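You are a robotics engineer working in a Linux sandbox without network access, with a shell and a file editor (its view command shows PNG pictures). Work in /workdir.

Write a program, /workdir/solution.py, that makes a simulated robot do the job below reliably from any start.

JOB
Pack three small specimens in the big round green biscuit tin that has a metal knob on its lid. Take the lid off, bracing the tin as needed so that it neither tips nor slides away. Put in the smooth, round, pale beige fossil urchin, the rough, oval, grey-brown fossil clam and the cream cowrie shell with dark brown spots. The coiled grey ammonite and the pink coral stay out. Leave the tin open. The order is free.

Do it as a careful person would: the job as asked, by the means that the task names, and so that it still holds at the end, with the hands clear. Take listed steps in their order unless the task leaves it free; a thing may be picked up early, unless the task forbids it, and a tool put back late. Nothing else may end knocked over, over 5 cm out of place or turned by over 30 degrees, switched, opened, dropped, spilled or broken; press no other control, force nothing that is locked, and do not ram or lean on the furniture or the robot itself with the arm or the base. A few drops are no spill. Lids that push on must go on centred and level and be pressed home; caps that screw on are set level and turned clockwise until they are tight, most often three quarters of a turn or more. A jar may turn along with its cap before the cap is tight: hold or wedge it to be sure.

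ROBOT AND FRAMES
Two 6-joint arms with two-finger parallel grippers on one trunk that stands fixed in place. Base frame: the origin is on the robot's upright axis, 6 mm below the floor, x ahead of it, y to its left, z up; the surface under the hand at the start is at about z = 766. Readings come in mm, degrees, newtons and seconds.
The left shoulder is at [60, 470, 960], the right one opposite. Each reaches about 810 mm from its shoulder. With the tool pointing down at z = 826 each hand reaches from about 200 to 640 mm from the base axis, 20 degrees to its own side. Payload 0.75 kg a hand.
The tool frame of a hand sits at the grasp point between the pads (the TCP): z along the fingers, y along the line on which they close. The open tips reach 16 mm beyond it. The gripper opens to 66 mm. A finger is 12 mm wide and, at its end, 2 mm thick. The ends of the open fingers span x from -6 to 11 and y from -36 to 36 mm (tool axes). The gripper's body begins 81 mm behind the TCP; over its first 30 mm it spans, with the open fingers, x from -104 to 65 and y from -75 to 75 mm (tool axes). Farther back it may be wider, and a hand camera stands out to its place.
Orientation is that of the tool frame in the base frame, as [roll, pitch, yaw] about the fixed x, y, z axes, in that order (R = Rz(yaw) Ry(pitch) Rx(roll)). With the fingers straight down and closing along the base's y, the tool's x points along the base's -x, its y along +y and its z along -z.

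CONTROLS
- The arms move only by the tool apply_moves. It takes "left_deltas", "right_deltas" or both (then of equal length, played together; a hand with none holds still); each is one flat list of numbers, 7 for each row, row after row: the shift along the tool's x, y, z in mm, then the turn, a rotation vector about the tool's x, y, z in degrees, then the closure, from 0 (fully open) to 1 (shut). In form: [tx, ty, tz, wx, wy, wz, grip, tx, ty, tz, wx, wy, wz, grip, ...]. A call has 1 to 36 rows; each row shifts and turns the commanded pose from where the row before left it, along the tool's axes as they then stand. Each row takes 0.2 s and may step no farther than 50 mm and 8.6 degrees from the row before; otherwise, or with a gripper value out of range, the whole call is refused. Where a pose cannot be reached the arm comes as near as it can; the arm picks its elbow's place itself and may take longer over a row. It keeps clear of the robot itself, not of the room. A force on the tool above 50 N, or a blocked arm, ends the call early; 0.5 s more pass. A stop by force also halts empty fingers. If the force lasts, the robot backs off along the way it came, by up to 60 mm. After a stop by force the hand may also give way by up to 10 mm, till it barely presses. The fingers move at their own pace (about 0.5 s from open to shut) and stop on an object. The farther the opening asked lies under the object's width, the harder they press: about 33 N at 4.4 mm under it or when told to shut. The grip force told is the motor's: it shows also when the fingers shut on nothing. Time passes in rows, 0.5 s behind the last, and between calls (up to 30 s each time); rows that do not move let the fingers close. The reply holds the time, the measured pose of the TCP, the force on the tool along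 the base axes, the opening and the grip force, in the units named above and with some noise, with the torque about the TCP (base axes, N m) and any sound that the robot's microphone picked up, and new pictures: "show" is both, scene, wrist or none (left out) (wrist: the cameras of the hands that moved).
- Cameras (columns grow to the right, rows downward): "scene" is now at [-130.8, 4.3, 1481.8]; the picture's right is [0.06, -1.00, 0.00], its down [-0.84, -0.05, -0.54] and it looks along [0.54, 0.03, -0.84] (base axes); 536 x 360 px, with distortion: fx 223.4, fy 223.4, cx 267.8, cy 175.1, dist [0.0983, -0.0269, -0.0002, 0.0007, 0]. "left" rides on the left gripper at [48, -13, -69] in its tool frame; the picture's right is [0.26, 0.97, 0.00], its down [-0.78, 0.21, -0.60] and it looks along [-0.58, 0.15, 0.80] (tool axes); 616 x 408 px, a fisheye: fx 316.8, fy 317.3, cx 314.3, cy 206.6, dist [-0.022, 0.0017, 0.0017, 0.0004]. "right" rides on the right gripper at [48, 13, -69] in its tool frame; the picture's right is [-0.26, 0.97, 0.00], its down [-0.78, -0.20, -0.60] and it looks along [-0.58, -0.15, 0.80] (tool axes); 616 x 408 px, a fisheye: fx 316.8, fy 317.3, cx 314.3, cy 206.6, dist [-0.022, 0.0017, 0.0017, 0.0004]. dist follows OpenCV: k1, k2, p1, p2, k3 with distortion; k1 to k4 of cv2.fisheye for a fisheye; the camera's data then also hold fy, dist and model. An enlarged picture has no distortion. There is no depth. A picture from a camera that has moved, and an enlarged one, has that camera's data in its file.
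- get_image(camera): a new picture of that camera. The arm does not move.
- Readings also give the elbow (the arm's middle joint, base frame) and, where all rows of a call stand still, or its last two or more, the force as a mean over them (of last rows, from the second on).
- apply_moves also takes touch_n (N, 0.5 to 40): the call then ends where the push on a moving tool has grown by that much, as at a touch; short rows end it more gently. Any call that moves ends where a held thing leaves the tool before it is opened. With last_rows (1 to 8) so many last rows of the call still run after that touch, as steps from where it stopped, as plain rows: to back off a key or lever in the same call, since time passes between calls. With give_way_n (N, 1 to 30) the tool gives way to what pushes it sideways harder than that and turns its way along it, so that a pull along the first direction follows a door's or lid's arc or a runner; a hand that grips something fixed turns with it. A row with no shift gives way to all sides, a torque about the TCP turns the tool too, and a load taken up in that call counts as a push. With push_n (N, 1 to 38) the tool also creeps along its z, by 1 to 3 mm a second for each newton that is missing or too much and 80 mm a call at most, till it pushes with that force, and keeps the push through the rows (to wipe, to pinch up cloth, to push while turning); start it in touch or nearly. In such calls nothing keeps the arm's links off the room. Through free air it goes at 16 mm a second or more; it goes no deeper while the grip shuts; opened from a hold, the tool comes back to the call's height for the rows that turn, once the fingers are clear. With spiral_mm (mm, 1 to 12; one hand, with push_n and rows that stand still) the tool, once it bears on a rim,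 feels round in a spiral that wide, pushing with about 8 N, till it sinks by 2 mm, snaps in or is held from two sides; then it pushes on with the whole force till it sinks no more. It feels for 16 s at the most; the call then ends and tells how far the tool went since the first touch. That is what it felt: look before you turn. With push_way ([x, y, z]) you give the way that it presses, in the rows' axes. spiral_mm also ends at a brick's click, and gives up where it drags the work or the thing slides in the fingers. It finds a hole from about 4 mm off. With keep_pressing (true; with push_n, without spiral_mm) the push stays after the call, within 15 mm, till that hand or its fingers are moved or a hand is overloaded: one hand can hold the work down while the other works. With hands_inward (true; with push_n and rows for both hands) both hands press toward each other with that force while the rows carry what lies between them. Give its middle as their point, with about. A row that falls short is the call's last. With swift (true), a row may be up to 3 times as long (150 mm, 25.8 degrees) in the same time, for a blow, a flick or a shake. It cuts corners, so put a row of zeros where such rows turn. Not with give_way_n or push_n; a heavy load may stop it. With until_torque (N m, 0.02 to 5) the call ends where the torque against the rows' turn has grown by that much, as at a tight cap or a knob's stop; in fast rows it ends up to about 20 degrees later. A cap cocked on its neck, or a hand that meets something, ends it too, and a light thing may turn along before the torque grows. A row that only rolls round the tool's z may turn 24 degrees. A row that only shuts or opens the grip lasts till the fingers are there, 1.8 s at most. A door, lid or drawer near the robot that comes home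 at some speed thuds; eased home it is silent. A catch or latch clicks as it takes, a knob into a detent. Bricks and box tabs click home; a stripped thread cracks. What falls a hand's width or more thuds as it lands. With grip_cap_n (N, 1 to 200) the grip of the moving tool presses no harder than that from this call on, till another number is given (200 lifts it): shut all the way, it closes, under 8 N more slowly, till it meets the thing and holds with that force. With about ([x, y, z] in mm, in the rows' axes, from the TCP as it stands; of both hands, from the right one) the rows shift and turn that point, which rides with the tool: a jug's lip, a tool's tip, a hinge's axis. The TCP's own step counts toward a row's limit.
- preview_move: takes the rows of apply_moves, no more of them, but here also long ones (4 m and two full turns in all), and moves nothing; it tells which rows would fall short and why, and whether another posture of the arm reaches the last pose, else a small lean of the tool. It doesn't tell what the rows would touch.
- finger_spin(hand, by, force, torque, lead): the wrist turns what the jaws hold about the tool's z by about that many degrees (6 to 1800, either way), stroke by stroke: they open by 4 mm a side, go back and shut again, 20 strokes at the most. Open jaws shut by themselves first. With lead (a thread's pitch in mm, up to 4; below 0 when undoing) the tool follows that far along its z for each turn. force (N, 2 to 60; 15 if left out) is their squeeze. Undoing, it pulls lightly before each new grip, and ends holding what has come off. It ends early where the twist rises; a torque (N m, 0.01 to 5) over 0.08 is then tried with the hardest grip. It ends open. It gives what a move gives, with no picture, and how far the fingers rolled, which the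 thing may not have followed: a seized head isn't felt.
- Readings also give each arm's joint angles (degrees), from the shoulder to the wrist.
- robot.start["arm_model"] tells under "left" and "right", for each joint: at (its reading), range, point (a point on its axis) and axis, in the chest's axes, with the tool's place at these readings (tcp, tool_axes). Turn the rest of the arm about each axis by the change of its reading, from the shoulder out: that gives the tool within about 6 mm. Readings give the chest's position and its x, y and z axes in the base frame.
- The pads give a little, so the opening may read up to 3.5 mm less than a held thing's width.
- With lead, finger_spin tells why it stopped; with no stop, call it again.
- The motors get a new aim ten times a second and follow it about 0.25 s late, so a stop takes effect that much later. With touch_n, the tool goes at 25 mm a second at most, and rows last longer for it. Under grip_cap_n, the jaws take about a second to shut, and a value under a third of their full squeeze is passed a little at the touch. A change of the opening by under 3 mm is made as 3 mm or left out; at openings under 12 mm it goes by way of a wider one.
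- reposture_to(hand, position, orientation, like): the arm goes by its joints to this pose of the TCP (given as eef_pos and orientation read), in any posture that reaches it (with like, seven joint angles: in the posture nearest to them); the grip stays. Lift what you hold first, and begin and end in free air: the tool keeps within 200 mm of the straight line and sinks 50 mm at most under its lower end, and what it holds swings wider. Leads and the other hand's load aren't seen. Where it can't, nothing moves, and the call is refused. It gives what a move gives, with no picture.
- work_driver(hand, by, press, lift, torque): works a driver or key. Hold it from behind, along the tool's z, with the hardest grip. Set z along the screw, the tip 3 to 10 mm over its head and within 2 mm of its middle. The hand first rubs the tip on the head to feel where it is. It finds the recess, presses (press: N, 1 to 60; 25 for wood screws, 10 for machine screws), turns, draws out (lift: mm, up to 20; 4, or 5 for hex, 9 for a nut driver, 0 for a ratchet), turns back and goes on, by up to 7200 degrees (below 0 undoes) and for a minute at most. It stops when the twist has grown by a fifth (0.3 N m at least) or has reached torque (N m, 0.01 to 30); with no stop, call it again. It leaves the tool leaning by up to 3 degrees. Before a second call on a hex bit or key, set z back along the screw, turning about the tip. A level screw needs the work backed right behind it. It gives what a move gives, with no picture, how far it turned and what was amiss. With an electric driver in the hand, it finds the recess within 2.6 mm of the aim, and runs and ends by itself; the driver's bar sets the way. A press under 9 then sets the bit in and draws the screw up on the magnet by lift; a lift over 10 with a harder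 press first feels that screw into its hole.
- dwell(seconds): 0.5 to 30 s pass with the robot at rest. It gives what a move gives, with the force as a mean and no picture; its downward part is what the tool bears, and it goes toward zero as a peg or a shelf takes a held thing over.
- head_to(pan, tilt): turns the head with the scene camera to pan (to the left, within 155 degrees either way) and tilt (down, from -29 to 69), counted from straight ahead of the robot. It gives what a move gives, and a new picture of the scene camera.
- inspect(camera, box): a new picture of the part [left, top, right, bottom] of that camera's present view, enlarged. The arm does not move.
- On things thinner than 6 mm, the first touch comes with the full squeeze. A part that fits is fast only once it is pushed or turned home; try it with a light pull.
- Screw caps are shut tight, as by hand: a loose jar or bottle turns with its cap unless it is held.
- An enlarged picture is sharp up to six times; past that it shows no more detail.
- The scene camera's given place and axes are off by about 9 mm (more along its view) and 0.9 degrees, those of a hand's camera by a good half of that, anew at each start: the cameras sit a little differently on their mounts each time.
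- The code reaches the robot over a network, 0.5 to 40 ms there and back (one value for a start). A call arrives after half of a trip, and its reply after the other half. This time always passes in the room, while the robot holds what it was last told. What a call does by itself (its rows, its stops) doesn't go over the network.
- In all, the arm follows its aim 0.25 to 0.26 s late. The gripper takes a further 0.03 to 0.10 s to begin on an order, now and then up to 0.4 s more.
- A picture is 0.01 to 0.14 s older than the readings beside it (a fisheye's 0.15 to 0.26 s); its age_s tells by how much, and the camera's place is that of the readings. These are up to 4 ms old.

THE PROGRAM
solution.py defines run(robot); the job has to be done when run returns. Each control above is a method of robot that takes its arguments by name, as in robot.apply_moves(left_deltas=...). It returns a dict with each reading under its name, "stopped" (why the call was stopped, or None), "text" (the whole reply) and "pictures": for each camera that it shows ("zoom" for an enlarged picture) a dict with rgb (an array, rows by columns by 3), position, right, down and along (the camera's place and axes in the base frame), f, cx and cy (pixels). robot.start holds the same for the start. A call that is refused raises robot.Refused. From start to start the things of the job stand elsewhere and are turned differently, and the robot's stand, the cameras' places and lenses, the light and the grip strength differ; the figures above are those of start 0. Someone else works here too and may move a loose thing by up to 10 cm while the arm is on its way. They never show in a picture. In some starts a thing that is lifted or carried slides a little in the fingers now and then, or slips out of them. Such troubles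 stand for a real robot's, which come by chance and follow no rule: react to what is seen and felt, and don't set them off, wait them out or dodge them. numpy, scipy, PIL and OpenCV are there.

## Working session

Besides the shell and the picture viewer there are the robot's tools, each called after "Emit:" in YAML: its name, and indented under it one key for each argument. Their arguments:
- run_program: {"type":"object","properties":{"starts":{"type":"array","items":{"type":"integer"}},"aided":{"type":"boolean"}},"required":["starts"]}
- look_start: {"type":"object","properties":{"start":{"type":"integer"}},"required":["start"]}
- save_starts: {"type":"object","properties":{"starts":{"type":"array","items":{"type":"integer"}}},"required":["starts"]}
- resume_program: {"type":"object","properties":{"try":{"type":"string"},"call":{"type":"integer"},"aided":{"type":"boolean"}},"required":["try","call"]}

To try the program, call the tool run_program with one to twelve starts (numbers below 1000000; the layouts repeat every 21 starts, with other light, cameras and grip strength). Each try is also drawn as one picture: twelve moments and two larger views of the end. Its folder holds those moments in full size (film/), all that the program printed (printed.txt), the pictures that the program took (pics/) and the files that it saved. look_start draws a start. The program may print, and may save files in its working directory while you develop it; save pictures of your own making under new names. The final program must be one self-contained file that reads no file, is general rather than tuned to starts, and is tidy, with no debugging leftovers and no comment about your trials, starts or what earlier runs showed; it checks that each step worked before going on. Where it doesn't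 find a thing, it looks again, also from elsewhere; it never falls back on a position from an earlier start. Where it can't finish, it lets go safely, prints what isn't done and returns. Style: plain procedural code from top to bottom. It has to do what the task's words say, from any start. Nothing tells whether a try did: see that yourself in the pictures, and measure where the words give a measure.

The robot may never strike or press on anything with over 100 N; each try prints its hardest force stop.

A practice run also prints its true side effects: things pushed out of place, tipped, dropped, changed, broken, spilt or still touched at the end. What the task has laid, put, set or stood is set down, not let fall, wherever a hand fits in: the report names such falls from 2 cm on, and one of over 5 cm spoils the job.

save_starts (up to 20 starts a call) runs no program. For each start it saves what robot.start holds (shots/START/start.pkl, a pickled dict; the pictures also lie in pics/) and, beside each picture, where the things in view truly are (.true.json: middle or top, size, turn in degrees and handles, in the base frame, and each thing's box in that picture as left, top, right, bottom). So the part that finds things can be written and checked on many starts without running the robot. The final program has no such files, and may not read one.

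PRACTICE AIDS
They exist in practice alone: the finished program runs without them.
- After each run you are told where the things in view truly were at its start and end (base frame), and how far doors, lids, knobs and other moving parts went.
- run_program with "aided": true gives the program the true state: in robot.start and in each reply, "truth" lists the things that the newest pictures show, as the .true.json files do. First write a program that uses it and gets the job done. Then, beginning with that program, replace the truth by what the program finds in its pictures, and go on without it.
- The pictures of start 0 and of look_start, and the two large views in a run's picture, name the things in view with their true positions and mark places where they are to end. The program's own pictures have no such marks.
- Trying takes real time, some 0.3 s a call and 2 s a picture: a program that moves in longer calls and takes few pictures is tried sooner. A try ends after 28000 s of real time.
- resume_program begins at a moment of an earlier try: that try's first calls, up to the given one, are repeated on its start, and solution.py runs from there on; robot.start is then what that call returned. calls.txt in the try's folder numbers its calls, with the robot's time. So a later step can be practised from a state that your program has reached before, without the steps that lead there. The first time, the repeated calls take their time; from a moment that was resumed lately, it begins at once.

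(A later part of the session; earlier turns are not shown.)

```bash
cd /workdir/dev; cat c5_find.py c6_plan.py
```

```text
# ---------------------------------------------------------------- finding things

def top_view(job, cam, middle, height, reach, grain):
    """A picture as seen from straight above, on a level this high over the desk: grid, colours, what shows."""
    half = int(reach / grain)
    grid = middle[:2] + np.mgrid[-half:half + 1, -half:half + 1][::-1].transpose(1, 2, 0) * grain
    points = np.dstack([grid, np.full(grid.shape[:2], desk_height(job) + height)])
    return (grid, *resampled(cam, project(job, cam, points)))


def peaks(scores, least, spacing, count):
    """Rows and columns of the highest scores that lie some way apart."""
    scores, found = scores.astype(np.float32), []
    while len(found) < count and scores.max() > least:
        found.append(np.unravel_index(scores.argmax(), scores.shape))
        cv2.circle(scores, (int(found[-1][1]), int(found[-1][0])), int(spacing), 0, -1)
    return found


def turn_head(job, pan, tilt):
    job["now"] = job["robot"].head_to(pan=float(pan), tilt=float(tilt))
    job["scene"] = camera_of(job, "scene", job["now"]["pictures"]["scene"])


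def spot_tin(job):
    """Try the green patches in the scene picture for one that has the outline of the shut tin."""
    grid, rgb, clear = top_view(job, job["scene"], np.array([300.0, 0.0]), 45, 1300, 8)
    red, green, blue = np.moveaxis(rgb + 8.0, 2, 0)
    greenness = np.clip(np.log(green / np.maximum(red, blue)), 0, 0.4) * clear
    near = np.minimum(*(apart(grid, shoulder) for shoulder in SHOULDER.values())) < 820
    for cell in peaks(cv2.blur(greenness, (23, 23)) * near, 0.03, 15, 4):
        before = job["x"].copy(), job["cov"].copy()
        believe(job, "tin", [*grid[cell], 98, 85], [60, 60, 3, 3])
        if measure(job, zoom(job, np.r_[grid[cell], desk_height(job) + 45], 240), "shut tin", 100, least=0.68):
            return True
        job["x"], job["cov"] = before
    return False


def find_tin(job):
    """Find the shut tin, turning the head if need be, and leave the head facing it."""
    for pan in (job["now"]["head pan, tilt"][0], 0, 50, -50):
        turn_head(job, pan, 48)
        if spot_tin(job):
            tin = np.r_[known(job, "tin")[:2], desk_height(job) + 45]
            turn_head(job, bearing(tin - job["scene"]["place"]) + 5, 50)
            if measure(job, zoom(job, tin, 140), "shut tin", 30):
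                return True
    return False


def oval_places(job, cam):
    """Places round the tin, and in it, where a picture shows a brownish oval of about a specimen's size."""
    grain, tin = 1.8, known(job, "tin")
    grid, rgb, clear = top_view(job, cam, tin, 14, 520, grain)
    edges, ways = edge_maps(rgb, 1), circle(32)
    ovals = [(r, r, 0) for r in (22, 25, 28)] + [(a, b, h) for a, b in ((30, 20), (29, 24)) for h in range(0, 180, 20)]
    scores = 0
    for a, b, heading in ovals:
        axes = turn(z=heading)[:2, :2]
        scores = np.maximum(scores, outline_scores(edges, clear, ways * [a, b] @ axes.T / grain, ways * [b, a] @ axes.T))
    _, blueness, greenness = np.moveaxis(tones(rgb, 4), 2, 0)
    likely = (clear > 0) & (abs(greenness + 0.25) < 0.45) & (abs(blueness - greenness + 0.2) < 0.3)
    return [grid[cell] for cell in peaks(scores * likely * (apart(grid, tin) < 490), 0.5, 30 / grain, 12)]


def suppose(job, name, place, heading):
    """Start the filter on a specimen of the usual size that lies about here; once handled, it may lie any way up."""
    length, width, height = SPECIMENS[name]
    stretch = (length - width) / 4
    believe(job, name, [*place[:2], *(stretch * turn(z=2 * heading)[:2, 0]), (length + width) / 4, height / 2, 0, 0, 0],
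            [30, 30, 0.8 + stretch / 6, 0.8 + stretch / 6, 1.2, 0.6])
    if name in job["handled"]:
        job["x"][job["slots"][name][4:6]] += [-0.7, 1.5]
        doubt(job, name, [0, 0, 1.5, 1.5, 1.3, 2.8, 2.8, 2.8, 4])


def try_as(job, cam, name, place):
    """Fit a specimen's shape to what lies at a place; the view if it can be traced."""
    scores = {}
    for heading in range(0, 180, {"urchin": 90, "clam": 45, "cowrie": 20}[name]):
        suppose(job, name, place, heading)
        scores[heading] = locate(job, cam, name, 14)["score"]
    suppose(job, name, place, max(scores, key=scores.get))
    return measure(job, cam, name, 14)


def looks_of(view):
    """Share of dark spots, roughness of face and outline, and hue, of what a traced outline holds."""
    core = (depth_within(view, view["edge"]) > 4) & (view["clear"] > 0)
    picture = tones(view["rgb"], max(0.9 / view["grain"], 0.6))
    detail = picture[..., 0] - cv2.GaussianBlur(picture[..., 0], (0, 0), 1.5 / view["grain"])
    ripple = np.convolve(view["left"], [-1, -1, 0, 1, 2, 1, 0, -1, -1], "valid") / 4
    roughness = np.median(abs(detail[core] - np.median(detail[core])))
    return spots_of(view)[core].mean(), roughness, np.median(abs(ripple)), np.median(picture[core], axis=0)[1:]


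def unlikeness(job, view, name):
    """How little what was traced in this view looks like the named specimen."""
    spots, roughness, ripple, (blueness, greenness) = looks_of(view)
    seen = np.array([spots + 0.005, roughness + 1e-4, ripple + 1e-4])
    texture = np.log(seen / TEXTURES[name]) / [0.25, 0.3, 0.3]
    if name == "cowrie" and name in job["handled"]:
        texture = min(texture, np.log(seen / COWRIE_UNDERSIDE) / [0.55, 0.4, 0.3], key=np.linalg.norm)
    hue = [(greenness + 0.22) / 0.15, (blueness - greenness + 0.2) / 0.08]
    fit = [max(0.82 - view["score"], 0) / 0.05, max(np.log(np.mean(abs(view["left"])) / 0.5), 0) / 0.35]
    return np.sum(np.r_[texture, hue, fit] ** 2) + view["cost"]


def has_changed(job, place):
    """Whether the latest survey shows something else at this place than the first one did."""
    first, latest = (top_view(job, job["surveys"][i], place, 14, 24, 2.0) for i in (0, -1))
    change = np.linalg.norm(tones(latest[1], 2) - tones(first[1], 2), axis=2)
    say("  change", place, float(np.mean(change * first[2] * latest[2])), nearest_truth(place))
    return np.mean(change * first[2] * latest[2]) > 0.15


def identify(job, cam):
    """Look through a picture for the specimens whose places are not known, and note those that are found.

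    What has lain in its place all along has to match more closely than what has newly come there.
    """
    for place in oval_places(job, cam):
        if len(job["found"]) == len(SPECIMENS):
            return
        if any(apart(place, known(job, name)) < 25 for name in packed(job)):
            continue
        close = zoom(job, np.r_[place, desk_height(job) + 14], 90) if cam["by"] == "scene" else cam
        x, cov, fits = job["x"], job["cov"], []
        for name in sorted(set(SPECIMENS) - set(packed(job))):
            job["x"], job["cov"] = x.copy(), cov.copy()
            view = try_as(job, close, name, place)
            if view and view["shows"].mean() > 0.8:
                fits.append((unlikeness(job, view, name), name, job["x"], job["cov"]))
        job["x"], job["cov"] = x, cov
        if not fits:
            continue
        cost, name, x, cov = min(fits, key=lambda fit: fit[0])
        expected = has_changed(job, place) or apart(place, known(job, name)) < 25
        say("  looks", place, name, float(cost), [(f[1], round(float(f[0]))) for f in fits], expected, nearest_truth(place))
        if name not in job["found"] and cost < (24 if expected else 11 if name in job["handled"] else 14):
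            job["x"], job["cov"] = x, cov
            job["found"] = {other for other in job["found"] if apart(known(job, other), known(job, name)) > 25} | {name}


def survey(job, reach):
    """A scene picture of the desk round the tin, with both hands out of the way."""
    for hand in SHOULDER:
        park(job, hand)
    cam = zoom(job, np.r_[known(job, "tin")[:2], desk_height(job)], reach)
    for hand in SHOULDER:
        place, axes = hand_pose(job, hand)
        blot(cam["clear"], project(job, cam, place + hand_points(hand, FULL_OPENING) @ axes.T), 4)
    job["surveys"].append(cam)
    return cam


def lookouts(job, swings):
    """Pictures from high over the desk, by the hand nearest to the tin, swung this far aside and drawn this far back."""
    hand, tin = job["packer"], known(job, "tin")
    for swing, back in swings:
        out = np.clip(apart(tin, SHOULDER[hand]) - back, 230, 560)
        place = SHOULDER[hand] + turn(z=bearing(tin[:2] - SHOULDER[hand][:2]) + swing) @ [out, 0, 0]
        travel(job, hand, at_height(np.r_[place, -8, 0, 0], desk_height(job) + 250))
        cam = snap(job, hand)
        measure_tin(job, cam)
        yield cam


def look_into_tin(job, hand, point, distance, spin):
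    """A picture from over a point on the tin's floor, with the rim and what is known to lie inside measured anew."""
    travel(job, hand, looking_at(job, hand, np.r_[point[:2], desk_height(job) + 18], [-15, 0, distance], spin))
    cam = snap(job, hand)
    measure(job, cam, "rim", 20)
    for name in packed(job):
        doubt(job, name, [3, 3])
        measure(job, cam, name, 15, 0.68)
    return cam


def search_pictures(job):
    """Pictures of all the places where a specimen may lie: by the scene camera, then by a hand's camera."""
    cam = survey(job, 380)
    follow_tin(job)
    yield cam
    for spin in (0, 70, -70) if job["handled"] else ():
        yield look_into_tin(job, job["packer"], known(job, "tin"), 160, spin)
    yield from lookouts(job, [(0, 110), (25, 280), (0, 300), (-22, 220), (45, 280), (22, 80), (-18, 60), (50, 130), (0, 0)])


def find_specimens(job):
    for cam in search_pictures(job):
        identify(job, cam)
        if len(job["found"]) == len(SPECIMENS):
            break


def measure_tin(job, cam, search=40, least=0.62):
    return measure(job, cam, "tin" if job["open"] else "shut tin", search, least)


def follow_tin(job):
    """See with the scene camera where the tin stands now, in case it has been moved."""
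    return measure_tin(job, zoom(job, np.r_[known(job, "tin")[:2], desk_height(job) + 45], 230), 120, 0.74)


def resting_lid(job, place, tilt):
    """The lid at this place and tilt, as low as the desk and the tin let it lie."""
    tin = known(job, "tin")
    underside = np.vstack([ring(r, -LID_SKIRT) for r in np.linspace(0, tin[2], 8)]) @ turn(*tilt).T
    ground = np.where(apart(underside + np.r_[place, 0], tin) < tin[2], tin[3], 0)
    return np.r_[place, np.max(ground - underside[:, 2]), tilt]


def find_lid(job, cam, near):
    """Find the loose lid near a place in a picture, whether it lies on the desk, on the tin or against it."""
    tin, guesses = known(job, "tin"), []
    for place in near[:2] + np.vstack([[0, 0], 70 * circle(6)]):
        away = np.cross(UP, unit(np.r_[place - tin[:2] + 0.1, 0]))[:2]
        for slope in (0, 12, 28) if apart(place, tin) < 230 else (0,):
            believe(job, "lid", resting_lid(job, place, slope * away), [])
            guesses.append((locate(job, cam, "lid", 45)["score"], known(job, "lid")))
    for _, guess in sorted(guesses, key=lambda guess: -guess[0])[:8]:
        before = job["x"].copy(), job["cov"].copy()
        for search in (45, 10):
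            believe(job, "lid", guess, [40, 40, 8, 6, 6])
            traced = measure(job, cam, "lid", search)
            guess = resting_lid(job, known(job, "lid")[:2], known(job, "lid")[3:])
        close = zoom(job, knob_place(job), 90) if traced and cam["by"] == "scene" else cam
        if traced and measure(job, close, "knob", 9, 0.75):
            return True
        job["x"], job["cov"] = before
    return False


def look_for_lid(job, hand, near):
    """Search for the loose lid, first with the scene camera, then with a hand's camera from above."""
    point = np.r_[near[:2], desk_height(job) + 40]
    park(job, hand)
    if find_lid(job, zoom(job, point, 220), near):
        return True
    for spin in (0, 50, -50):
        travel(job, hand, looking_at(job, hand, point, [-50, 0, 270], spin))
        if find_lid(job, snap(job, hand), near):
            return True
    return False


def foot_in_picture(job):
    """Where the scene camera shows the tin's lower edge, in mm across its view; None if it doesn't show."""
    tin = known(job, "tin")
    foot = np.r_[tin[:2], desk_height(job)]
    cam = zoom(job, foot, 140)
    blot(cam["clear"], project(job, cam, foot + np.vstack([ring(tin[2] + 5, 55), ring(tin[2] + 5, 150)])), 0)
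    view = locate(job, cam, "foot", 22)
    say("foot", view["score"], view["grain"] * (view["outline"].mean(axis=0) - view["half"]))
    return view["grain"] * view["outline"].mean(axis=0) if view["score"] > 0.55 else None


def bare_desk(job, cams):
    """A grid round the tin and, for each cell, how far it is to the nearest thing or edge of the desk."""
    grain, margin, tin = 3.0, 18.0, known(job, "tin")
    plain = False
    for cam in cams:
        grid, rgb, clear = top_view(job, cam, tin, 0, 780, grain)
        picture = tones(rgb, 1.5)
        slope = np.sqrt(np.sum(cv2.Sobel(picture, -1, 1, 0) ** 2 + cv2.Sobel(picture, -1, 0, 1) ** 2, axis=2)) / 8
        wood = (clear > 0) & (slope < 0.08) & (picture[..., 1] < -0.1) & (picture[..., 2] < -0.05)
        plain = plain | (cv2.distanceTransform(wood.astype(np.uint8), cv2.DIST_L2, 5) * grain > margin)
    _, labels = cv2.connectedComponents(plain.astype(np.uint8))
    desk = np.isin(labels, labels[plain & (apart(grid, tin) < 220)])
    room = desk * (cv2.distanceTransform(np.pad(desk, 1).astype(np.uint8), cv2.DIST_L2, 5)[1:-1, 1:-1] * grain + margin)
    room = np.minimum(room, apart(grid, tin) - tin[2])
    if job["open"]:
        room = np.minimum(room, apart(grid, known(job, "lid")) - tin[2])
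    for name in job["found"]:
        room = np.minimum(room, apart(grid, known(job, name)) - 50)
    note_room(job, cams, grid, plain, room)
    return grid, np.minimum(room, platform_clearance(np.dstack([grid, np.zeros(room.shape)])))


# ---------------------------------------------------------------- planning

PLATFORM_CORNER = np.array([178.0, 608.0, 835.0])
PAD_MIDDLE = 3.0


def hand_points(hand, width):
    """Points on the fingers, the rail, the camera under it and the bracket over it, in the tool frame."""
    rail = [(side * (31 - abs(y) / 7.5), y, z) for y in range(-75, 76, 15) for side in (-1, 0, 1) for z in (-81, -105)]
    camera = 12 * BALL[::13] + [54, -14 * np.sign(SHOULDER[hand][1]), -77]
    bracket = [(x, y, z) for x, z in ((-45, -115), (-72, -110), (-104, -93), (-125, -115)) for y in (-25, 0, 25)]
    return np.vstack([*fingers(width), rail, camera, bracket])


def beyond(*gaps):
    """Signed distance to a body that ends where each of these gaps is zero."""
    return np.linalg.norm(np.maximum(gaps, 0), axis=0) + np.minimum(np.max(gaps, axis=0), 0)


def platform_clearance(points):
    return beyond(*np.moveaxis(np.where([False, True, False], abs(points), points) - PLATFORM_CORNER, -1, 0))


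def tin_clearance(job, points, inside):
    """Distance to the tin's wall, for a hand that works inside or outside; grazing the rim from above is harmless."""
    tin = known(job, "tin")
    sideways, above = apart(points, tin) - tin[2], points[..., 2] - desk_height(job) - tin[3]
    return beyond(-sideways - 2, above + 6) if inside else beyond(sideways, above)


def specimen_clearance(job, points, but):
    """Distance to the nearest specimen but one."""
    gaps = [np.full(points.shape[:-1], 99.0)]
    for name in job["found"] - {but}:
        middle, form = specimen_body(job, name)
        radii = np.linalg.norm((points - middle) @ np.linalg.inv(form), axis=-1)
        gaps.append(np.linalg.norm(points - middle, axis=-1) * (1 - 1 / radii))
    return np.min(gaps, axis=0)


def grasp_aim(job, hand, name, axes):
    """The aim that has a specimen's widest part between the pads, with the fingertips just over the desk."""
    middle, form = specimen_body(job, name)
    half_height = np.linalg.norm(form[2])
    aim = aim_with(hand, axes, middle, [PAD_MIDDLE, 0, 16 - min(half_height - 4, 10)])
    lowest = aim[2] + np.min(np.vstack(fingers(FULL_OPENING)) @ axes[2])
    return raised(aim, max(max(middle[2] - half_height, ground_under(job, name)) + 5 - lowest, 0))


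def width_across(job, name, axes):
    """A specimen's width between the pads, and how far off their middle it would touch them."""
    form = specimen_body(job, name)[1]
    touch = form @ unit(form @ axes[:, 1]) @ axes
    return 2 * touch[1], np.hypot(touch[0], touch[2])


def plan_grasp(job, hand, name, like=None):
    """The cheapest way for a hand to take a specimen: cost, tool axes and opening; None if there is none."""
    heading, lid = bearing(known(job, name)[2:4]) / 2, lid_pose(job)[0]
    packing_tilt = min(tilt_for(apart(known(job, "tin"), SHOULDER[hand]) + 30), 35) * reaches_tin(job, hand)
    options = []
    for yaw in heading + np.arange(0, 360, 10):
        width = min(width_across(job, name, turn(z=yaw) @ TOOL_DOWN)[0] + 22, FULL_OPENING)
        body = hand_points(hand, width)
        for pitch in (0, 7, -7, 14, -14, 21, -21, 28, -28, 35, -35, 42, -42):
            for roll in (0, 5, -5, 10, -10, 16, -16):
                axes = turn(z=yaw) @ turn(y=pitch) @ turn(x=roll) @ TOOL_DOWN
                aim = grasp_aim(job, hand, name, axes)
                if abs(aim[5]) > 150 or apart(aim[:3] - HAND * axes[:, 2], SHOULDER[hand]) > 620:
                    continue
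                points = aim[:3] + (body - np.array([0, 40, 80])[:, None, None] * UP) @ axes.T
                gap = min(tin_clearance(job, points, within_tin(job, name)).min(), platform_clearance(points).min() - 3,
                          specimen_clearance(job, points, name).min() + 4,
                          beyond(apart(points, lid) - 101, points[..., 2] - lid[2]).min() + 4)
                across, askew = width_across(job, name, axes)
                cost = ((pitch / 25) ** 2 + ((aim[3] - packing_tilt) / 25) ** 2 + (roll / 8) ** 2
                        + (aim[5] / 120) ** 2 + (askew / 2) ** 2
                        + (max(across - 46, 0) / 5) ** 2 + (max(14 - gap, 0) / 3) ** 2)
                if like is not None:
                    cost += min(10 * np.linalg.norm(axes - like), 4)
                if gap > 0 and across < FULL_OPENING - 4:
                    options.append((cost, axes, width, aim))
    for cost, axes, width, aim in sorted(options, key=lambda option: option[0]):
        if reachable(job, hand, aim) and reachable(job, hand, backed(hand, aim, 130)):
            return cost, axes, width
    return None


def plan_packing(job, hand, name, avoid):
    """The aim that stands the held specimen on the tin's floor, clear of the wall and leaving room for the rest."""
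    tin, (load,) = known(job, "tin"), job["arms"][hand]["load"]
    outward = turn(z=bearing(tin[:2] - SHOULDER[hand][:2]))
    cells = np.mgrid[-54:55:9, -54:55:9, 0:1].reshape(3, -1).T
    spots = cells[np.linalg.norm(cells, axis=1) < 60] @ outward.T + [*tin[:2], desk_height(job) + TIN_FLOOR]
    body = np.vstack([hand_points(hand, min(opening(job, hand) + 10, FULL_OPENING)), load[::5]])
    options = []
    for tilt in range(-4, 50, 3):
        for lean in (0, 8, -8, 16, -16):
            for spin in (0, 30, -30, 60, -60, 90, -90, 150, -150):
                axes = outward @ turn(y=-tilt) @ turn(x=lean) @ turn(z=spin) @ TOOL_DOWN
                turned = body @ axes.T
                places = spots - np.r_[(axes @ load.mean(axis=0))[:2], turned[:, 2].min()]
                near = np.flatnonzero(apart(places - HAND * axes[:, 2], SHOULDER[hand]) < 610)
                points = places[near, None] + turned
                gaps = np.minimum(tin_clearance(job, points, True), specimen_clearance(job, points, name) + 8).min(axis=1)
                sink = load.mean(axis=0) @ axes[2] - turned[:, 2].min() - SPECIMENS[name][2] / 2
                merits = np.minimum(gaps, 16) - 0.4 * sink - abs(tilt) / 20 - abs(lean) / 10 - abs(spin) / 90
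                options += [(merit, i, places[i], axes) for merit, i in zip(merits, near) if merit > -12]
    quality, aims = np.full(len(spots), -99.0), {}
    for merit, i, place, axes in sorted(options, key=lambda option: -option[0]):
        if i not in aims and reachable(job, hand, aim := aim_of(hand, place, axes), 0.7):
            quality[i], aims[i] = merit - 12 * sum(apart(place, other) < 25 for other in avoid), aim
    spacing = apart(spots[:, None], spots) - 50
    pairs = np.minimum(spacing, np.minimum.outer(quality, quality))
    to_come = len(SPECIMENS) - len(packed(job)) - 1
    worth = [quality, pairs.max(axis=1), np.minimum(np.minimum(pairs[:, None], pairs[..., None]), pairs).max(axis=(1, 2))]
    farther = (spots - spots.mean(axis=0)) @ outward[:, 0]
    best = int(np.argmax(worth[to_come] + 0.15 * quality + 0.01 * to_come * farther))
    say("packing", name, "q", quality[best], "worth", worth[to_come][best], (spots[best] - spots.mean(0)) @ outward)
    return aims.get(best)


def knob_aim(job, hand):
    """The least tilted aim that has the knob between the pads and leaves the arm room to lift it."""
    knob, lid_axes = knob_place(job), lid_pose(job)[1]
    options = [aim_with(hand, lid_axes @ aim_axes(hand, np.r_[knob, tilt, 0, 0]), knob, [PAD_MIDDLE, 0, 8])
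               for tilt in range(55)]
    return next((aim for aim in options if reachable(job, hand, raised(aim, 50), 0.7)), options[-1])


def reaches_tin(job, hand):
    return hand == job["packer"] or apart(known(job, "tin"), SHOULDER[hand]) < 650


def tilt_for(distance):
    """About how far the tool has to tilt outward to work this far from its shoulder."""
    return np.degrees(np.arcsin(np.clip((distance - 568) / (HAND + 8), 0, 1)))


def plan_lid(job, cams):
    """The hand and the bare place on the desk for the lid; None if these pictures show no such place."""
    grid, room = bare_desk(job, cams)
    radius, plans = known(job, "tin")[2] + LID_OVERHANG, []
    for hand, shoulder in SHOULDER.items():
        distance = apart(grid, shoulder)
        tilt = tilt_for(apart(knob_place(job), shoulder))
        cost = np.maximum(radius + 45 - room, 0) + 0.4 * tilt + 0.03 * apart(grid, knob_place(job))
        cost[(room < radius + 8) | (tilt > 50) | (distance < 330) | (tilt_for(distance + 20) > tilt)] = np.inf
        cell = np.unravel_index(cost.argmin(), cost.shape)
        if np.isfinite(cost[cell]):
            plans.append((cost[cell], hand, grid[cell]))
            say("lid plan", plans[-1], room[cell])
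    return min(plans, key=lambda plan: plan[0])[1:] if plans else None


def plan_handover(job):
    """A bare place on the desk that both hands reach well; None if there is none."""
    grid, room = bare_desk(job, [survey(job, 480)])
    distance = np.maximum(*(apart(grid, shoulder) for shoulder in SHOULDER.values()))
    cost = (np.maximum(85 - room, 0) + 0.3 * np.maximum(distance - 560, 0)
            + 0.5 * np.maximum(190 - apart(grid, known(job, "tin")), 0))
    cost[(room < 45) | (distance > 670)] = np.inf
    cell = np.unravel_index(cost.argmin(), cost.shape)
    return grid[cell] if np.isfinite(cost[cell]) else None
```

```bash
cd /workdir/dev; cat c7_job.py dbg.py
```

```text
# ---------------------------------------------------------------- handling

def holds(job, hand):
    return job["arms"][hand]["closure"] == 1 and opening(job, hand) > 5


def look_at(job, hand, name, distance):
    """Measure the tin or lid, and then the thing that the hand is closing in on, in a new picture of its camera."""
    cam = snap(job, hand)
    if name == "knob":
        whole = measure(job, cam, "lid" if job["open"] else "shut tin", 40)
        return measure(job, cam, name, 9, 0.7) or (whole and distance > 60)
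    measure_tin(job, cam)
    return measure(job, cam, name, 15 + distance / 5, 0.68)


def approach(job, hand, name, aim_now, tolerance):
    """Close in on a thing along the tool's axis, correcting the aim by pictures; False if it isn't where it was."""
    if not travel(job, hand, backed(hand, aim_now(), 130)) or not look_at(job, hand, name, 130):
        return False
    for distance in (70, 32, 32, 32):
        if not settle(job, hand, backed(hand, aim_now(), distance), 1 + distance / 10):
            return False
        if not look_at(job, hand, name, distance):
            return False
        place, axes = hand_pose(job, hand)
        if distance < 70 and np.linalg.norm((aim_now()[:3] - place) @ axes[:, :2]) < 5:
            break
    lead = np.zeros(6)
    for _ in range(3):
        if not move(job, hand, aim_now() + lead, pace=12, free=False):
            return False
        seen = look_at(job, hand, name, 0)
        place, axes = hand_pose(job, hand)
        miss = aim_now()[:3] - place
        say("miss", miss @ axes, bool(seen))
        if job["now"][hand + "_wrist_force"][2] > 16:
            relax(job, hand)
            break
        if np.all(abs(miss @ axes) < tolerance):
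            break
        lead[:3] += 0.8 * np.clip(miss, -6, 6)
    return np.all(abs(miss @ axes) < 2 * np.array(tolerance))


def lower_until_it_stands(job, hand, aim, heights=(42, 28, 19, 12, 7, 3, -1, -5, -9, -13, -17, -21, -25)):
    """Lower the load by small steps until the hand stays behind; how far over the aim that is, None if it is lost."""
    reached = []
    for i, height in enumerate(heights):
        arrived = move(job, hand, raised(aim, height), pace=15 if i < 3 else 8, free=i < 2)
        if not holds(job, hand):
            return None
        reached.append(hand_pose(job, hand)[0][2] - aim[2])
        stuck = i > 2 and reached[-3] - reached[-1] < 0.3 * (heights[i - 2] - height)
        pressing = job["now"][hand + "_wrist_force"][2] > 20
        if not arrived or ((stuck or pressing) and reached[-1] - height > 3):
            break
    return reached[-1]


def let_go(job, hand):
    """Open the fingers a little, with no push left on what they held, and rise clear of it."""
    if holds(job, hand):
        relax(job, hand)
        set_opening(job, hand, opening(job, hand) + 11)
    job["arms"][hand]["load"] = []
    here = hand_aim(job, hand)
    move(job, hand, at_height(here, max(here[2] + 30, desk_height(job) + TRAVEL_HEIGHT)), pace=15)
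    set_opening(job, hand, FULL_OPENING)


def give_up_hold(job, hand):
    """Stand whatever the hand holds on what is right under it, and draw the hand clear."""
    if holds(job, hand):
        here = hand_aim(job, hand)
        lower_until_it_stands(job, hand, here, np.arange(0, desk_height(job) - here[2] - 10, -7))
    let_go(job, hand)


def pull_lid_free(job, hand):
    """Lift the gripped lid off its seat; if the tin comes along, stand it back and rock the lid against the desk."""
    grip, foot = hand_aim(job, hand), foot_in_picture(job)
    for rock in (3, 5, 7, 0):
        if not move(job, hand, raised(grip, 18), pace=5, free=False):
            return False
        if not job["popped"] and hand_aim(job, hand)[2] < grip[2] + 12 and not settle(job, hand, raised(grip, 18), 5, 5):
            return False
        if job["popped"] or foot is None or (now := foot_in_picture(job)) is None or np.linalg.norm(now - foot) < 4:
            return True
        sways = [grip + np.r_[0, 0, 3, rock * way, 2 * rock * way[0]] for way in np.tile(circle(4), (2, 1))]
        if not move(job, hand, *sways, grip, pace=10, free=False):
            return False
    return False


def carry_lid(job, hand, spot):
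    """Take the lid by its knob and lay it level on this spot of the desk; False if that went wrong."""
    if not approach(job, hand, "knob", lambda: knob_aim(job, hand), [2.5, 3, 2.5]):
        return False
    job["popped"] = False
    set_opening(job, hand, 0, grip_cap_n=LID_GRIP)
    place, axes = hand_pose(job, hand)
    knob, grip = knob_place(job), hand_aim(job, hand)
    angles = aim_of(hand, knob, lid_pose(job)[1].T @ axes)[3:]
    target = np.r_[spot, desk_height(job) + LID_SKIRT + known(job, "knob")[2]]
    down = aim_with(hand, aim_axes(hand, np.r_[target, angles]), target, (knob - place) @ axes)
    if not holds(job, hand):
        return False
    believe(job, "lid", np.r_[lid_pose(job)[0] - desk_height(job) * UP, known(job, "lid")[3:]], [5, 5, 5, 2, 2])
    job["open"] = True
    if apart(knob, known(job, "tin")) < 15 and not pull_lid_free(job, hand):
        return False
    high = down[2] + known(job, "tin")[3] + 38
    return (settle(job, hand, np.r_[grip[:2], high, down[3:]], 8, 12)
            and move(job, hand, at_height(down, high), raised(down, 70), pace=22)
            and lower_until_it_stands(job, hand, down) is not None)


def lid_is_aside(job):
    """Whether the lid lies level on the desk, clear of the tin."""
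    lid, tin = known(job, "lid"), known(job, "tin")
    say("lid at", lid)
    return job["open"] and apart(lid, tin) > 2 * tin[2] and np.hypot(*lid[3:]) < 8 and lid[2] < LID_SKIRT + 12


def take_lid_off(job):
    """Lay the lid on a bare part of the desk and check that it lies there, trying again from wherever it ends up."""
    for _ in range(6):
        cams = [survey(job, 480)]
        if not job["open"] and not follow_tin(job) and not find_tin(job):
            return False
        more = lookouts(job, [(25, 250), (50, 200), (70, 200), (40, 100), (-20, 250)])
        while not (plan := plan_lid(job, cams)):
            cams.append(next(more, None))
            if cams[-1] is None:
                return False
        hand, spot = plan
        park(job, OTHER[hand])
        travel(job, hand, looking_at(job, hand, knob_place(job), [-170, 0, 160]))
        cam = snap(job, hand)
        for name in ("lid" if job["open"] else "shut tin", *sorted(job["found"])):
            measure(job, cam, name, 40, 0.7)
        laid = carry_lid(job, hand, spot)
        near = hand_pose(job, hand)[0]
        if laid:
            let_go(job, hand)
        else:
            give_up_hold(job, hand)
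        if job["open"] and not look_for_lid(job, hand, near):
            believe(job, "lid", np.r_[spot, LID_SKIRT, 0, 0], [])
            return laid
        if laid and lid_is_aside(job):
            return True
    return False


def tin_is_open(job):
    """Whether the lid is off and the scene camera shows the tin's whole rim."""
    tin = known(job, "tin")
    if not job["open"] or apart(known(job, "lid"), tin) < 1.7 * tin[2]:
        return False
    view = measure(job, survey(job, 200), "rim", 60)
    say("rim", view and view["shows"].mean(), view and view["score"])
    return bool(view)


def grip_specimen(job, hand, width):
    """Shut the fingers gently on something this wide, rising a little if their tips catch on the desk."""
    set_opening(job, hand, 0, grip_cap_n=SPECIMEN_GRIP)
    grip = hand_aim(job, hand)
    for rise in (2, 3.5, 5):
        if opening(job, hand) > width + 3:
            move(job, hand, raised(grip, rise), free=False)
    return abs(opening(job, hand) - width) < 8


def pick_up(job, hand, name, axes):
    """Make sure from close by that this is the specimen, grasp it and lift it a little; False if any of that fails."""
    travel(job, hand, backed(hand, grasp_aim(job, hand, name, axes), 130))
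    view = look_at(job, hand, name, 150)
    if view:
        say("check", name, float(unlikeness(job, view, name)), looks_of(view))
    if not view or unlikeness(job, view, name) > 32 or not (plan := plan_grasp(job, hand, name, axes)):
        return False
    _, axes, width = plan
    say("grasp plan", plan[0], width)
    set_opening(job, hand, width)
    if not approach(job, hand, name, lambda: grasp_aim(job, hand, name, axes), [2.5, 4, 3.5]):
        return False
    job["handled"].add(name)
    job["set down"].discard(name)
    say("expected", width_across(job, name, axes))
    if not grip_specimen(job, hand, width_across(job, name, axes)[0]):
        return False
    place, axes = hand_pose(job, hand)
    load = (shape_points(job, name) - place) @ axes
    job["arms"][hand]["load"] = [load - [0, load[:, 1].mean(), 0]]
    job["found"].discard(name)
    move(job, hand, backed(hand, hand_aim(job, hand), 42), pace=12)
    return holds(job, hand)


def carry_over(job, hand, aim):
    """Bring the held specimen over an aim, keeping it low until it is away from the desk's edge."""
    tin, here, safe = known(job, "tin"), hand_aim(job, hand), desk_height(job) + TRAVEL_HEIGHT
    inward = np.clip(apart(tin, here) - 180, 0, 80) * unit(tin[:2] - here[:2])
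    beside = here + np.r_[inward, 15, 0, 0, 0]
    return move(job, hand, beside, at_height(beside, safe), at_height(aim, safe), raised(aim, 95), pace=20)


def set_down(job, hand, name, aim, leeway):
    """Lower the held specimen on to the aim, let go once it stands, and see where it lies; False if it didn't stand."""
    if apart(hand_aim(job, hand), aim) > 4 and not settle(job, hand, raised(aim, 88), 4):
        return False
    over = lower_until_it_stands(job, hand, aim)
    say("over", over)
    if over is None or over > leeway:
        return False
    place, axes = hand_pose(job, hand)
    load = place + job["arms"][hand]["load"][0] @ axes.T
    suppose(job, name, load.mean(axis=0), bearing(np.linalg.eigh(np.cov(load[:, :2].T))[1][:, 1]))
    let_go(job, hand)
    job["set down"].add(name)
    for spin in (0, 60):
        if measure(job, look_into_tin(job, hand, known(job, name), 145, spin), name, 25, 0.68):
            job["found"].add(name)
            break
    return True


def put_in_tin(job, hand, name):
    """Stand the held specimen on the tin's floor, planning anew if the tin has moved or something is in the way."""
    tried = []
    for leeway in (13, 13, 18, 30):
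        follow_tin(job)
        tin = known(job, "tin")
        if not holds(job, hand) or (aim := plan_packing(job, hand, name, tried)) is None or not carry_over(job, hand, aim):
            return False
        from_afar = follow_tin(job)
        if not (measure(job, snap(job, hand), "rim", 25) or from_afar):
            park(job, hand)
        elif apart(tin, known(job, "tin")) < 12:
            tried.append(aim + np.r_[known(job, "tin")[:2] - tin[:2], 0, 0, 0, 0])
            if set_down(job, hand, name, tried[-1], leeway):
                return True
    return False


def put_on_desk(job, hand, name, spot, angles):
    """Stand the held specimen on this spot of the desk, with the hand turned about as when it took it."""
    (load,) = job["arms"][hand]["load"]
    axes = aim_axes(hand, eased(job, hand, np.r_[spot, desk_height(job) + 90, angles]))
    aim = at_height(aim_with(hand, axes, np.r_[spot, 0], load.mean(axis=0)), desk_height(job) - np.min(load @ axes[2]))
    return set_down(job, hand, name, aim, 18)


def pack_next(job, names):
    """Pack the easiest of these specimens, or bring it within the packing hand's reach; False if none can be taken."""
    choices = []
    for name in names:
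        for hand in (job["packer"], OTHER[job["packer"]]):
            if apart(known(job, name), SHOULDER[hand]) < 760 and (plan := plan_grasp(job, hand, name)):
                choices.append((plan[0] + 8 * (not reaches_tin(job, hand)) + 3 * job["tries"][name], name, hand, plan[1]))
                if plan[0] < 4:
                    break
    if not choices:
        return False
    say("choices", [(round(c[0], 1), c[1], c[2]) for c in choices])
    _, name, hand, axes = min(choices, key=lambda choice: choice[0])
    job["tries"][name] += 1
    origin = grasp_aim(job, hand, name, axes)
    spot = None if reaches_tin(job, hand) else plan_handover(job)
    park(job, OTHER[hand])
    if reaches_tin(job, hand):
        look_into_tin(job, hand, known(job, "tin"), 170, 0)
    if not pick_up(job, hand, name, axes):
        job["found"].discard(name)
        let_go(job, hand)
        return True
    done = put_in_tin(job, hand, name) if spot is None else put_on_desk(job, hand, name, spot, origin[3:])
    if not done and not (holds(job, hand) and put_on_desk(job, hand, name, origin[:2], origin[3:])):
        give_up_hold(job, hand)
    return True


# ---------------------------------------------------------------- the job

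def new_job(robot):
    job = {"robot": robot, "now": robot.start, "x": np.zeros(0), "cov": np.zeros((0, 0)), "slots": {}, "arms": {},
           "open": False, "popped": False, "found": set(), "handled": set(), "set down": set(),
           "surveys": [], "tries": dict.fromkeys(SPECIMENS, 0)}
    believe(job, "desk", [763.0], [8.0])
    believe(job, "scene", np.zeros(6), [6, 6, 9, 0.7, 0.7, 0.7])
    believe(job, "tin", np.zeros(4), [])
    believe(job, "lid", np.zeros(5), [0.5, 0.5, 0.5, 0.1, 0.1])
    believe(job, "knob", [0, 0, KNOB_RISE, 10], [0.7, 0.7, 1.5, 0.7])
    for name in SPECIMENS:
        believe(job, name, np.zeros(9), [])
    for hand, shoulder in SHOULDER.items():
        believe(job, hand, np.zeros(18), [4] * 3 + [1] * 3 + [0.7, 1.2, 1.2, 2, 2, 2] + [7] * 3 + [1] * 3)
        place, axes = read_pose(robot.start, hand)
        level = Rotation.from_euler("xyz", np.round(robot.start[hand + "_orientation"], -1), degrees=True).as_matrix()
        command = place + HAND * (level - axes)[:, 2], level
        job["arms"][hand] = {"command": command, "closure": 0.0, "mount": np.zeros(3), "load": [],
                             "rest bearing": bearing(place - shoulder), "way": np.zeros(6),
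                             "lag": np.c_[np.zeros(6), JOINT_PLAY],
                             "lag cov": np.array([np.diag([0.3 + 0.5 * play, 0.2 * play]) ** 2 for play in JOINT_PLAY])}
    return job


def do_job(job):
    """Work through the job; what is left undone."""
    for hand in SHOULDER:
        cams = [snap(job, hand)]
        park(job, hand)
        say("mount", calibrate_mount(job, hand, cams + [snap(job, hand)]), job["arms"][hand]["mount"])
    if not find_tin(job):
        return ["the tin was not found, so nothing is packed"]
    job["packer"] = min(SHOULDER, key=lambda hand: apart(known(job, "tin"), SHOULDER[hand]))
    find_specimens(job)
    undone = [] if take_lid_off(job) else ["the lid is not laid aside"]
    if not tin_is_open(job) and undone:
        return undone + ["nothing is packed"]
    for _ in range(14):
        job["packer"] = min(SHOULDER, key=lambda hand: apart(known(job, "tin"), SHOULDER[hand]))
        if len(job["found"]) < len(SPECIMENS):
            find_specimens(job)
        waiting = job["found"] - (job["set down"] & set(packed(job)))
        if not pack_next(job, [name for name in sorted(waiting) if job["tries"][name] < 7]):
            break
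    undone += [f"the {name} fell into the tin and was not set down" for name in packed(job) if name not in job["set down"]]
    return undone + [f"the {name} is not in the tin" for name in SPECIMENS if name not in packed(job)]


def run(robot):
    job = new_job(robot)
    undone = do_job(job)
    for hand in SHOULDER:
        park(job, hand)
    print("Not done: " + "; ".join(undone) + "." if undone else "Done.")

# ================= practice harness
import sys, copy, pickle, traceback, types, json
DBG = {"log": [], "lines": [], "views": [], "truth": {}, "job": None}
NAMES = {"urchin": "fossil urchin", "clam": "fossil clam", "cowrie": "cowrie shell", "tin": "round tin", "shut tin": "round tin", "rim": "round tin", "lid": "lid", "knob": "lid"}
np.set_printoptions(suppress=True, precision=1, linewidth=200)
def say(*a): DBG["lines"].append("%3d " % (len(DBG["log"]) - 1) + " ".join(("%.2f" % x if isinstance(x, (float, np.floating)) else str(x)) for x in a))
def report(job, view, name, result):
    DBG["job"] = job
    if (name in SPECIMENS and sys._getframe(3).f_code.co_name == "try_as") or (not result and view["shows"].mean() < .2 and "tin" in name): return result
    im = view["rgb"][..., ::-1].copy(); im[view["clear"] == 0] = im[view["clear"] == 0] // 2 + np.array([60, 0, 0], np.uint8)
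    k = 190 / im.shape[0]; im = cv2.resize(im, (190, 190), interpolation=cv2.INTER_AREA)
    for p, s in zip(view["edge"], view["shows"]):
        if s: cv2.circle(im, tuple(int(v) for v in (p + .5) * k), 0, (0, 0, 255) if result else (255, 255, 0), -1)
    cv2.putText(im, "%d %s %s %.2f" % (len(DBG["log"]) - 1, view["cam"]["by"][0], name, view["score"]), (2, 12), 0, .42, (255, 255, 255))
    DBG["views"].append(im)
    t = DBG["truth"].get(NAMES.get(name)); err = ""
    if t:
        if name in SPECIMENS:
            m, f = specimen_body(job, name); err = "err %s size %s lift %.1f tilt %s" % (m - t["centre"], 2 * np.linalg.eigvalsh(f)[::-1] - t["size"], known(job, name)[8], t["tilt"])
        elif name in ("lid", "knob"): err = "err %s knob %s" % (knob_place(job) - t["handles"][0], known(job, "knob"))
        else: err = "err %s r,h %s" % (known(job, "tin")[:2] - t["centre"][:2], known(job, "tin")[2:])
        err += " desk %.1f" % (desk_height(job) - DBG["desk"])
    say("  see", view["cam"]["by"], name, "OK" if result else "FAIL", "sc %.2f vis %.2f sur %.1f res %.2f" % (view["score"], view["shows"].mean(), view.get("surprise", 0), np.median(abs(view.get("left", 0)))), err)
    return result
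def note_looks(job, view, size, spots, roughness, tone, ground, costs):
    say("  looks", known(job, "stranger")[:2], size, "spots %.2f rough %.3f" % (spots, roughness), "%.2f %.2f %.2f" % tuple(tone), {k: round(float(v), 1) for k, v in costs.items()})
    DBG.setdefault("looks", []).append(dict({k: v for k, v in view.items() if k != "cam"}, by=view["cam"]["by"], state=known(job, "stranger"), call=len(DBG["log"]) - 1, tin=known(job, "tin")))
def note_room(job, cams, grid, plain, room):
    im = top_view(job, cams[-1], known(job, "tin"), 0, 780, 3.0)[1][..., ::-1].copy()
    for m, c in ((plain, (255, 255, 0)), (room > 45, (0, 255, 255)), (room > 109, (0, 0, 255))):
        cv2.drawContours(im, cv2.findContours(m.astype(np.uint8), 1, 1)[0], -1, c)
    DBG["rooms"] = DBG.get("rooms", 0) + 1; cv2.imwrite("room%d.png" % DBG["rooms"], im.transpose(1, 0, 2)[::-1, ::-1])
def nearest_truth(place):
    c = [(apart(t["centre"], place), n, t["tilt"]) for n, t in DBG["truth"].items() if n.split()[-1] in ("urchin", "clam", "shell", "coral", "ammonite")]
    return "TRUE %s %.0f tilt %s" % (min(c)[1], min(c)[0], min(c)[2]) if c and min(c)[0] < 30 else ""
def take_truth(r):
    for t in r.get("truth", []):
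        if "size" in t: DBG["truth"][t["name"]] = t
        if t["name"] == "round tin": DBG.setdefault("desk", t["foot_top_z"][0])
def pack_reply(r):
    r = dict(r); r["pictures"] = {k: dict(p, rgb=cv2.imencode(".png", np.ascontiguousarray(p["rgb"]), [cv2.IMWRITE_PNG_COMPRESSION, 1])[1]) for k, p in r.get("pictures", {}).items()}
    return r
def proxy(robot):
    P = types.SimpleNamespace(start=robot.start, Refused=robot.Refused)
    DBG["log"].append(("start", {}, pack_reply(robot.start))); take_truth(robot.start)
    def mk(n):
        def f(**kw):
            r = getattr(robot, n)(**kw); DBG["log"].append((n, kw, pack_reply(r))); take_truth(r)
            odd = [l for l in r["text"].split("\n") if not l.startswith(("time", "left_", "right_", "chest", "head", "stops so far", "left joints", "right joints"))]
            if n == "reposture_to": say("!! repost", np.array(r[kw["hand"] + "_eef_pos"]) - kw["position"], r["time"] - DBG["log"][-2][2]["time"], kw["like"], r[kw["hand"] + "_joint angles"], odd)
            if n == "apply_moves" and (odd or r["stopped"]): say("!!", r["stopped"], [o for o in odd if o != r["stopped"]])
            return r
        return f
    for n in ("apply_moves", "get_image", "inspect", "head_to", "dwell", "reposture_to", "preview_move"): setattr(P, n, mk(n))
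    return P
def held_truth(job, hand):
    p, R = hand_pose(job, hand)
    for t in job["now"].get("truth", []):
        if t["name"] in NAMES.values() and t["name"] != "round tin":
            c = t.get("handles", [t["centre"]])[0]
            if np.linalg.norm(c - p) < 40: return "| %s %s foot %.0f tilt %s" % (t["name"][-6:], ((c - p) @ R).round(0), t["foot_top_z"][0] - DBG["desk"], t["tilt"])
    return ""
_move, _run, _open = move, run, set_opening
def move(job, hand, *aims, **kw):
    ok = _move(job, hand, *aims, **kw); DBG["job"] = job
    say("move", hand[0], "t%.0f" % job["now"]["time"], np.array(aims[-1]).round(0), "off", hand_aim(job, hand) - aims[-1], "F", np.array(job["now"][hand + "_wrist_force"]).round(0), "g", opening(job, hand), held_truth(job, hand))
    return inject(job, hand, aims) and ok
FAULTS = 0
PROBE = 0
_approach = approach
def approach(job, hand, name, aim_now, tol):
    ok = _approach(job, hand, name, aim_now, tol)
    if ok and PROBE and name != "knob":
        a = aim_now(); out = []
        for h in np.arange(-2, -21, -2.5):
            _move(job, hand, raised(a, h), pace=8, free=False)
            p, R = hand_pose(job, hand)
            out.append((round(float(p[2] + np.min(np.vstack(fingers(opening(job, hand))) @ R[2]) - desk_height(job)), 1), round(job["now"][hand + "_wrist_force"][2])))
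            if out[-1][1] > 18: break
        say("probe", hand, name, a[3:], job["arms"][hand]["mount"][2], out)
        _move(job, hand, raised(a, 25)); _move(job, hand, raised(a, 10)); _move(job, hand, a, pace=10, free=False)
    return ok
def inject(job, hand, aims):
    rng = DBG.setdefault("rng", np.random.default_rng(int(abs(job["robot"].start["left_eef_pos"][0] * 1000 + job["robot"].start["right_eef_pos"][1] * 70))))
    if not FAULTS or not holds(job, hand) or DBG.get("faults", 0) >= FAULTS: return True
    high = hand_pose(job, hand)[0][2] - desk_height(job)
    if job["arms"][hand]["load"] and high > 100 and rng.random() < .3:
        DBG["faults"] = DBG.get("faults", 0) + 1
        say("!! INJECT", held_truth(job, hand))
        _open(job, hand, opening(job, hand) + 5); _open(job, hand, 0); play(job, hand, [np.zeros(6)] * 5)
        return False
    return True
_measure, _bare = measure, bare_desk
def frozen(job):
    return {k: copy.deepcopy(job[k]) for k in ("x", "cov", "slots", "arms", "found", "open", "handled")}
def measure(job, cam, name, search, least=0.62):
    kw = dict(least=least)
    rec = dict(job=frozen(job), cam=cam, name=name, search=search, kw=kw, call=len(DBG["log"]) - 1, truth=dict(DBG["truth"]))
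    v = _measure(job, cam, name, search, **kw); rec["ok"] = bool(v); DBG.setdefault("meas", []).append(rec); return v
def bare_desk(job, cams):
    DBG.setdefault("meas", []).append(dict(job=frozen(job), cams=list(cams), name="desk", truth=dict(DBG["truth"]))); return _bare(job, cams)
def set_opening(job, hand, width, **kw):
    w = _open(job, hand, width, **kw); say("grip", hand[0], float(width), "->", w, job["now"][hand + "_grip_force"]); return w
def run(robot):
    try: _run(proxy(robot))
    except Exception:
        say(traceback.format_exc()); print("CRASH", traceback.format_exc()[-500:])
    finally:
        pickle.dump(DBG["log"], open("log.pkl", "wb")); open("dbg.txt", "w").write("\n".join(DBG["lines"]) + "\n")
        pickle.dump(DBG.get("meas", []), open("meas.pkl", "wb"))
        V = DBG["views"]
        for i in range(0, len(V), 50):
            v = V[i:i + 50]; v += [np.zeros_like(V[0])] * (-len(v) % 10)
            cv2.imwrite("views%d.png" % (i // 50), np.vstack([np.hstack(v[j:j + 10]) for j in range(0, len(v), 10)]))
```

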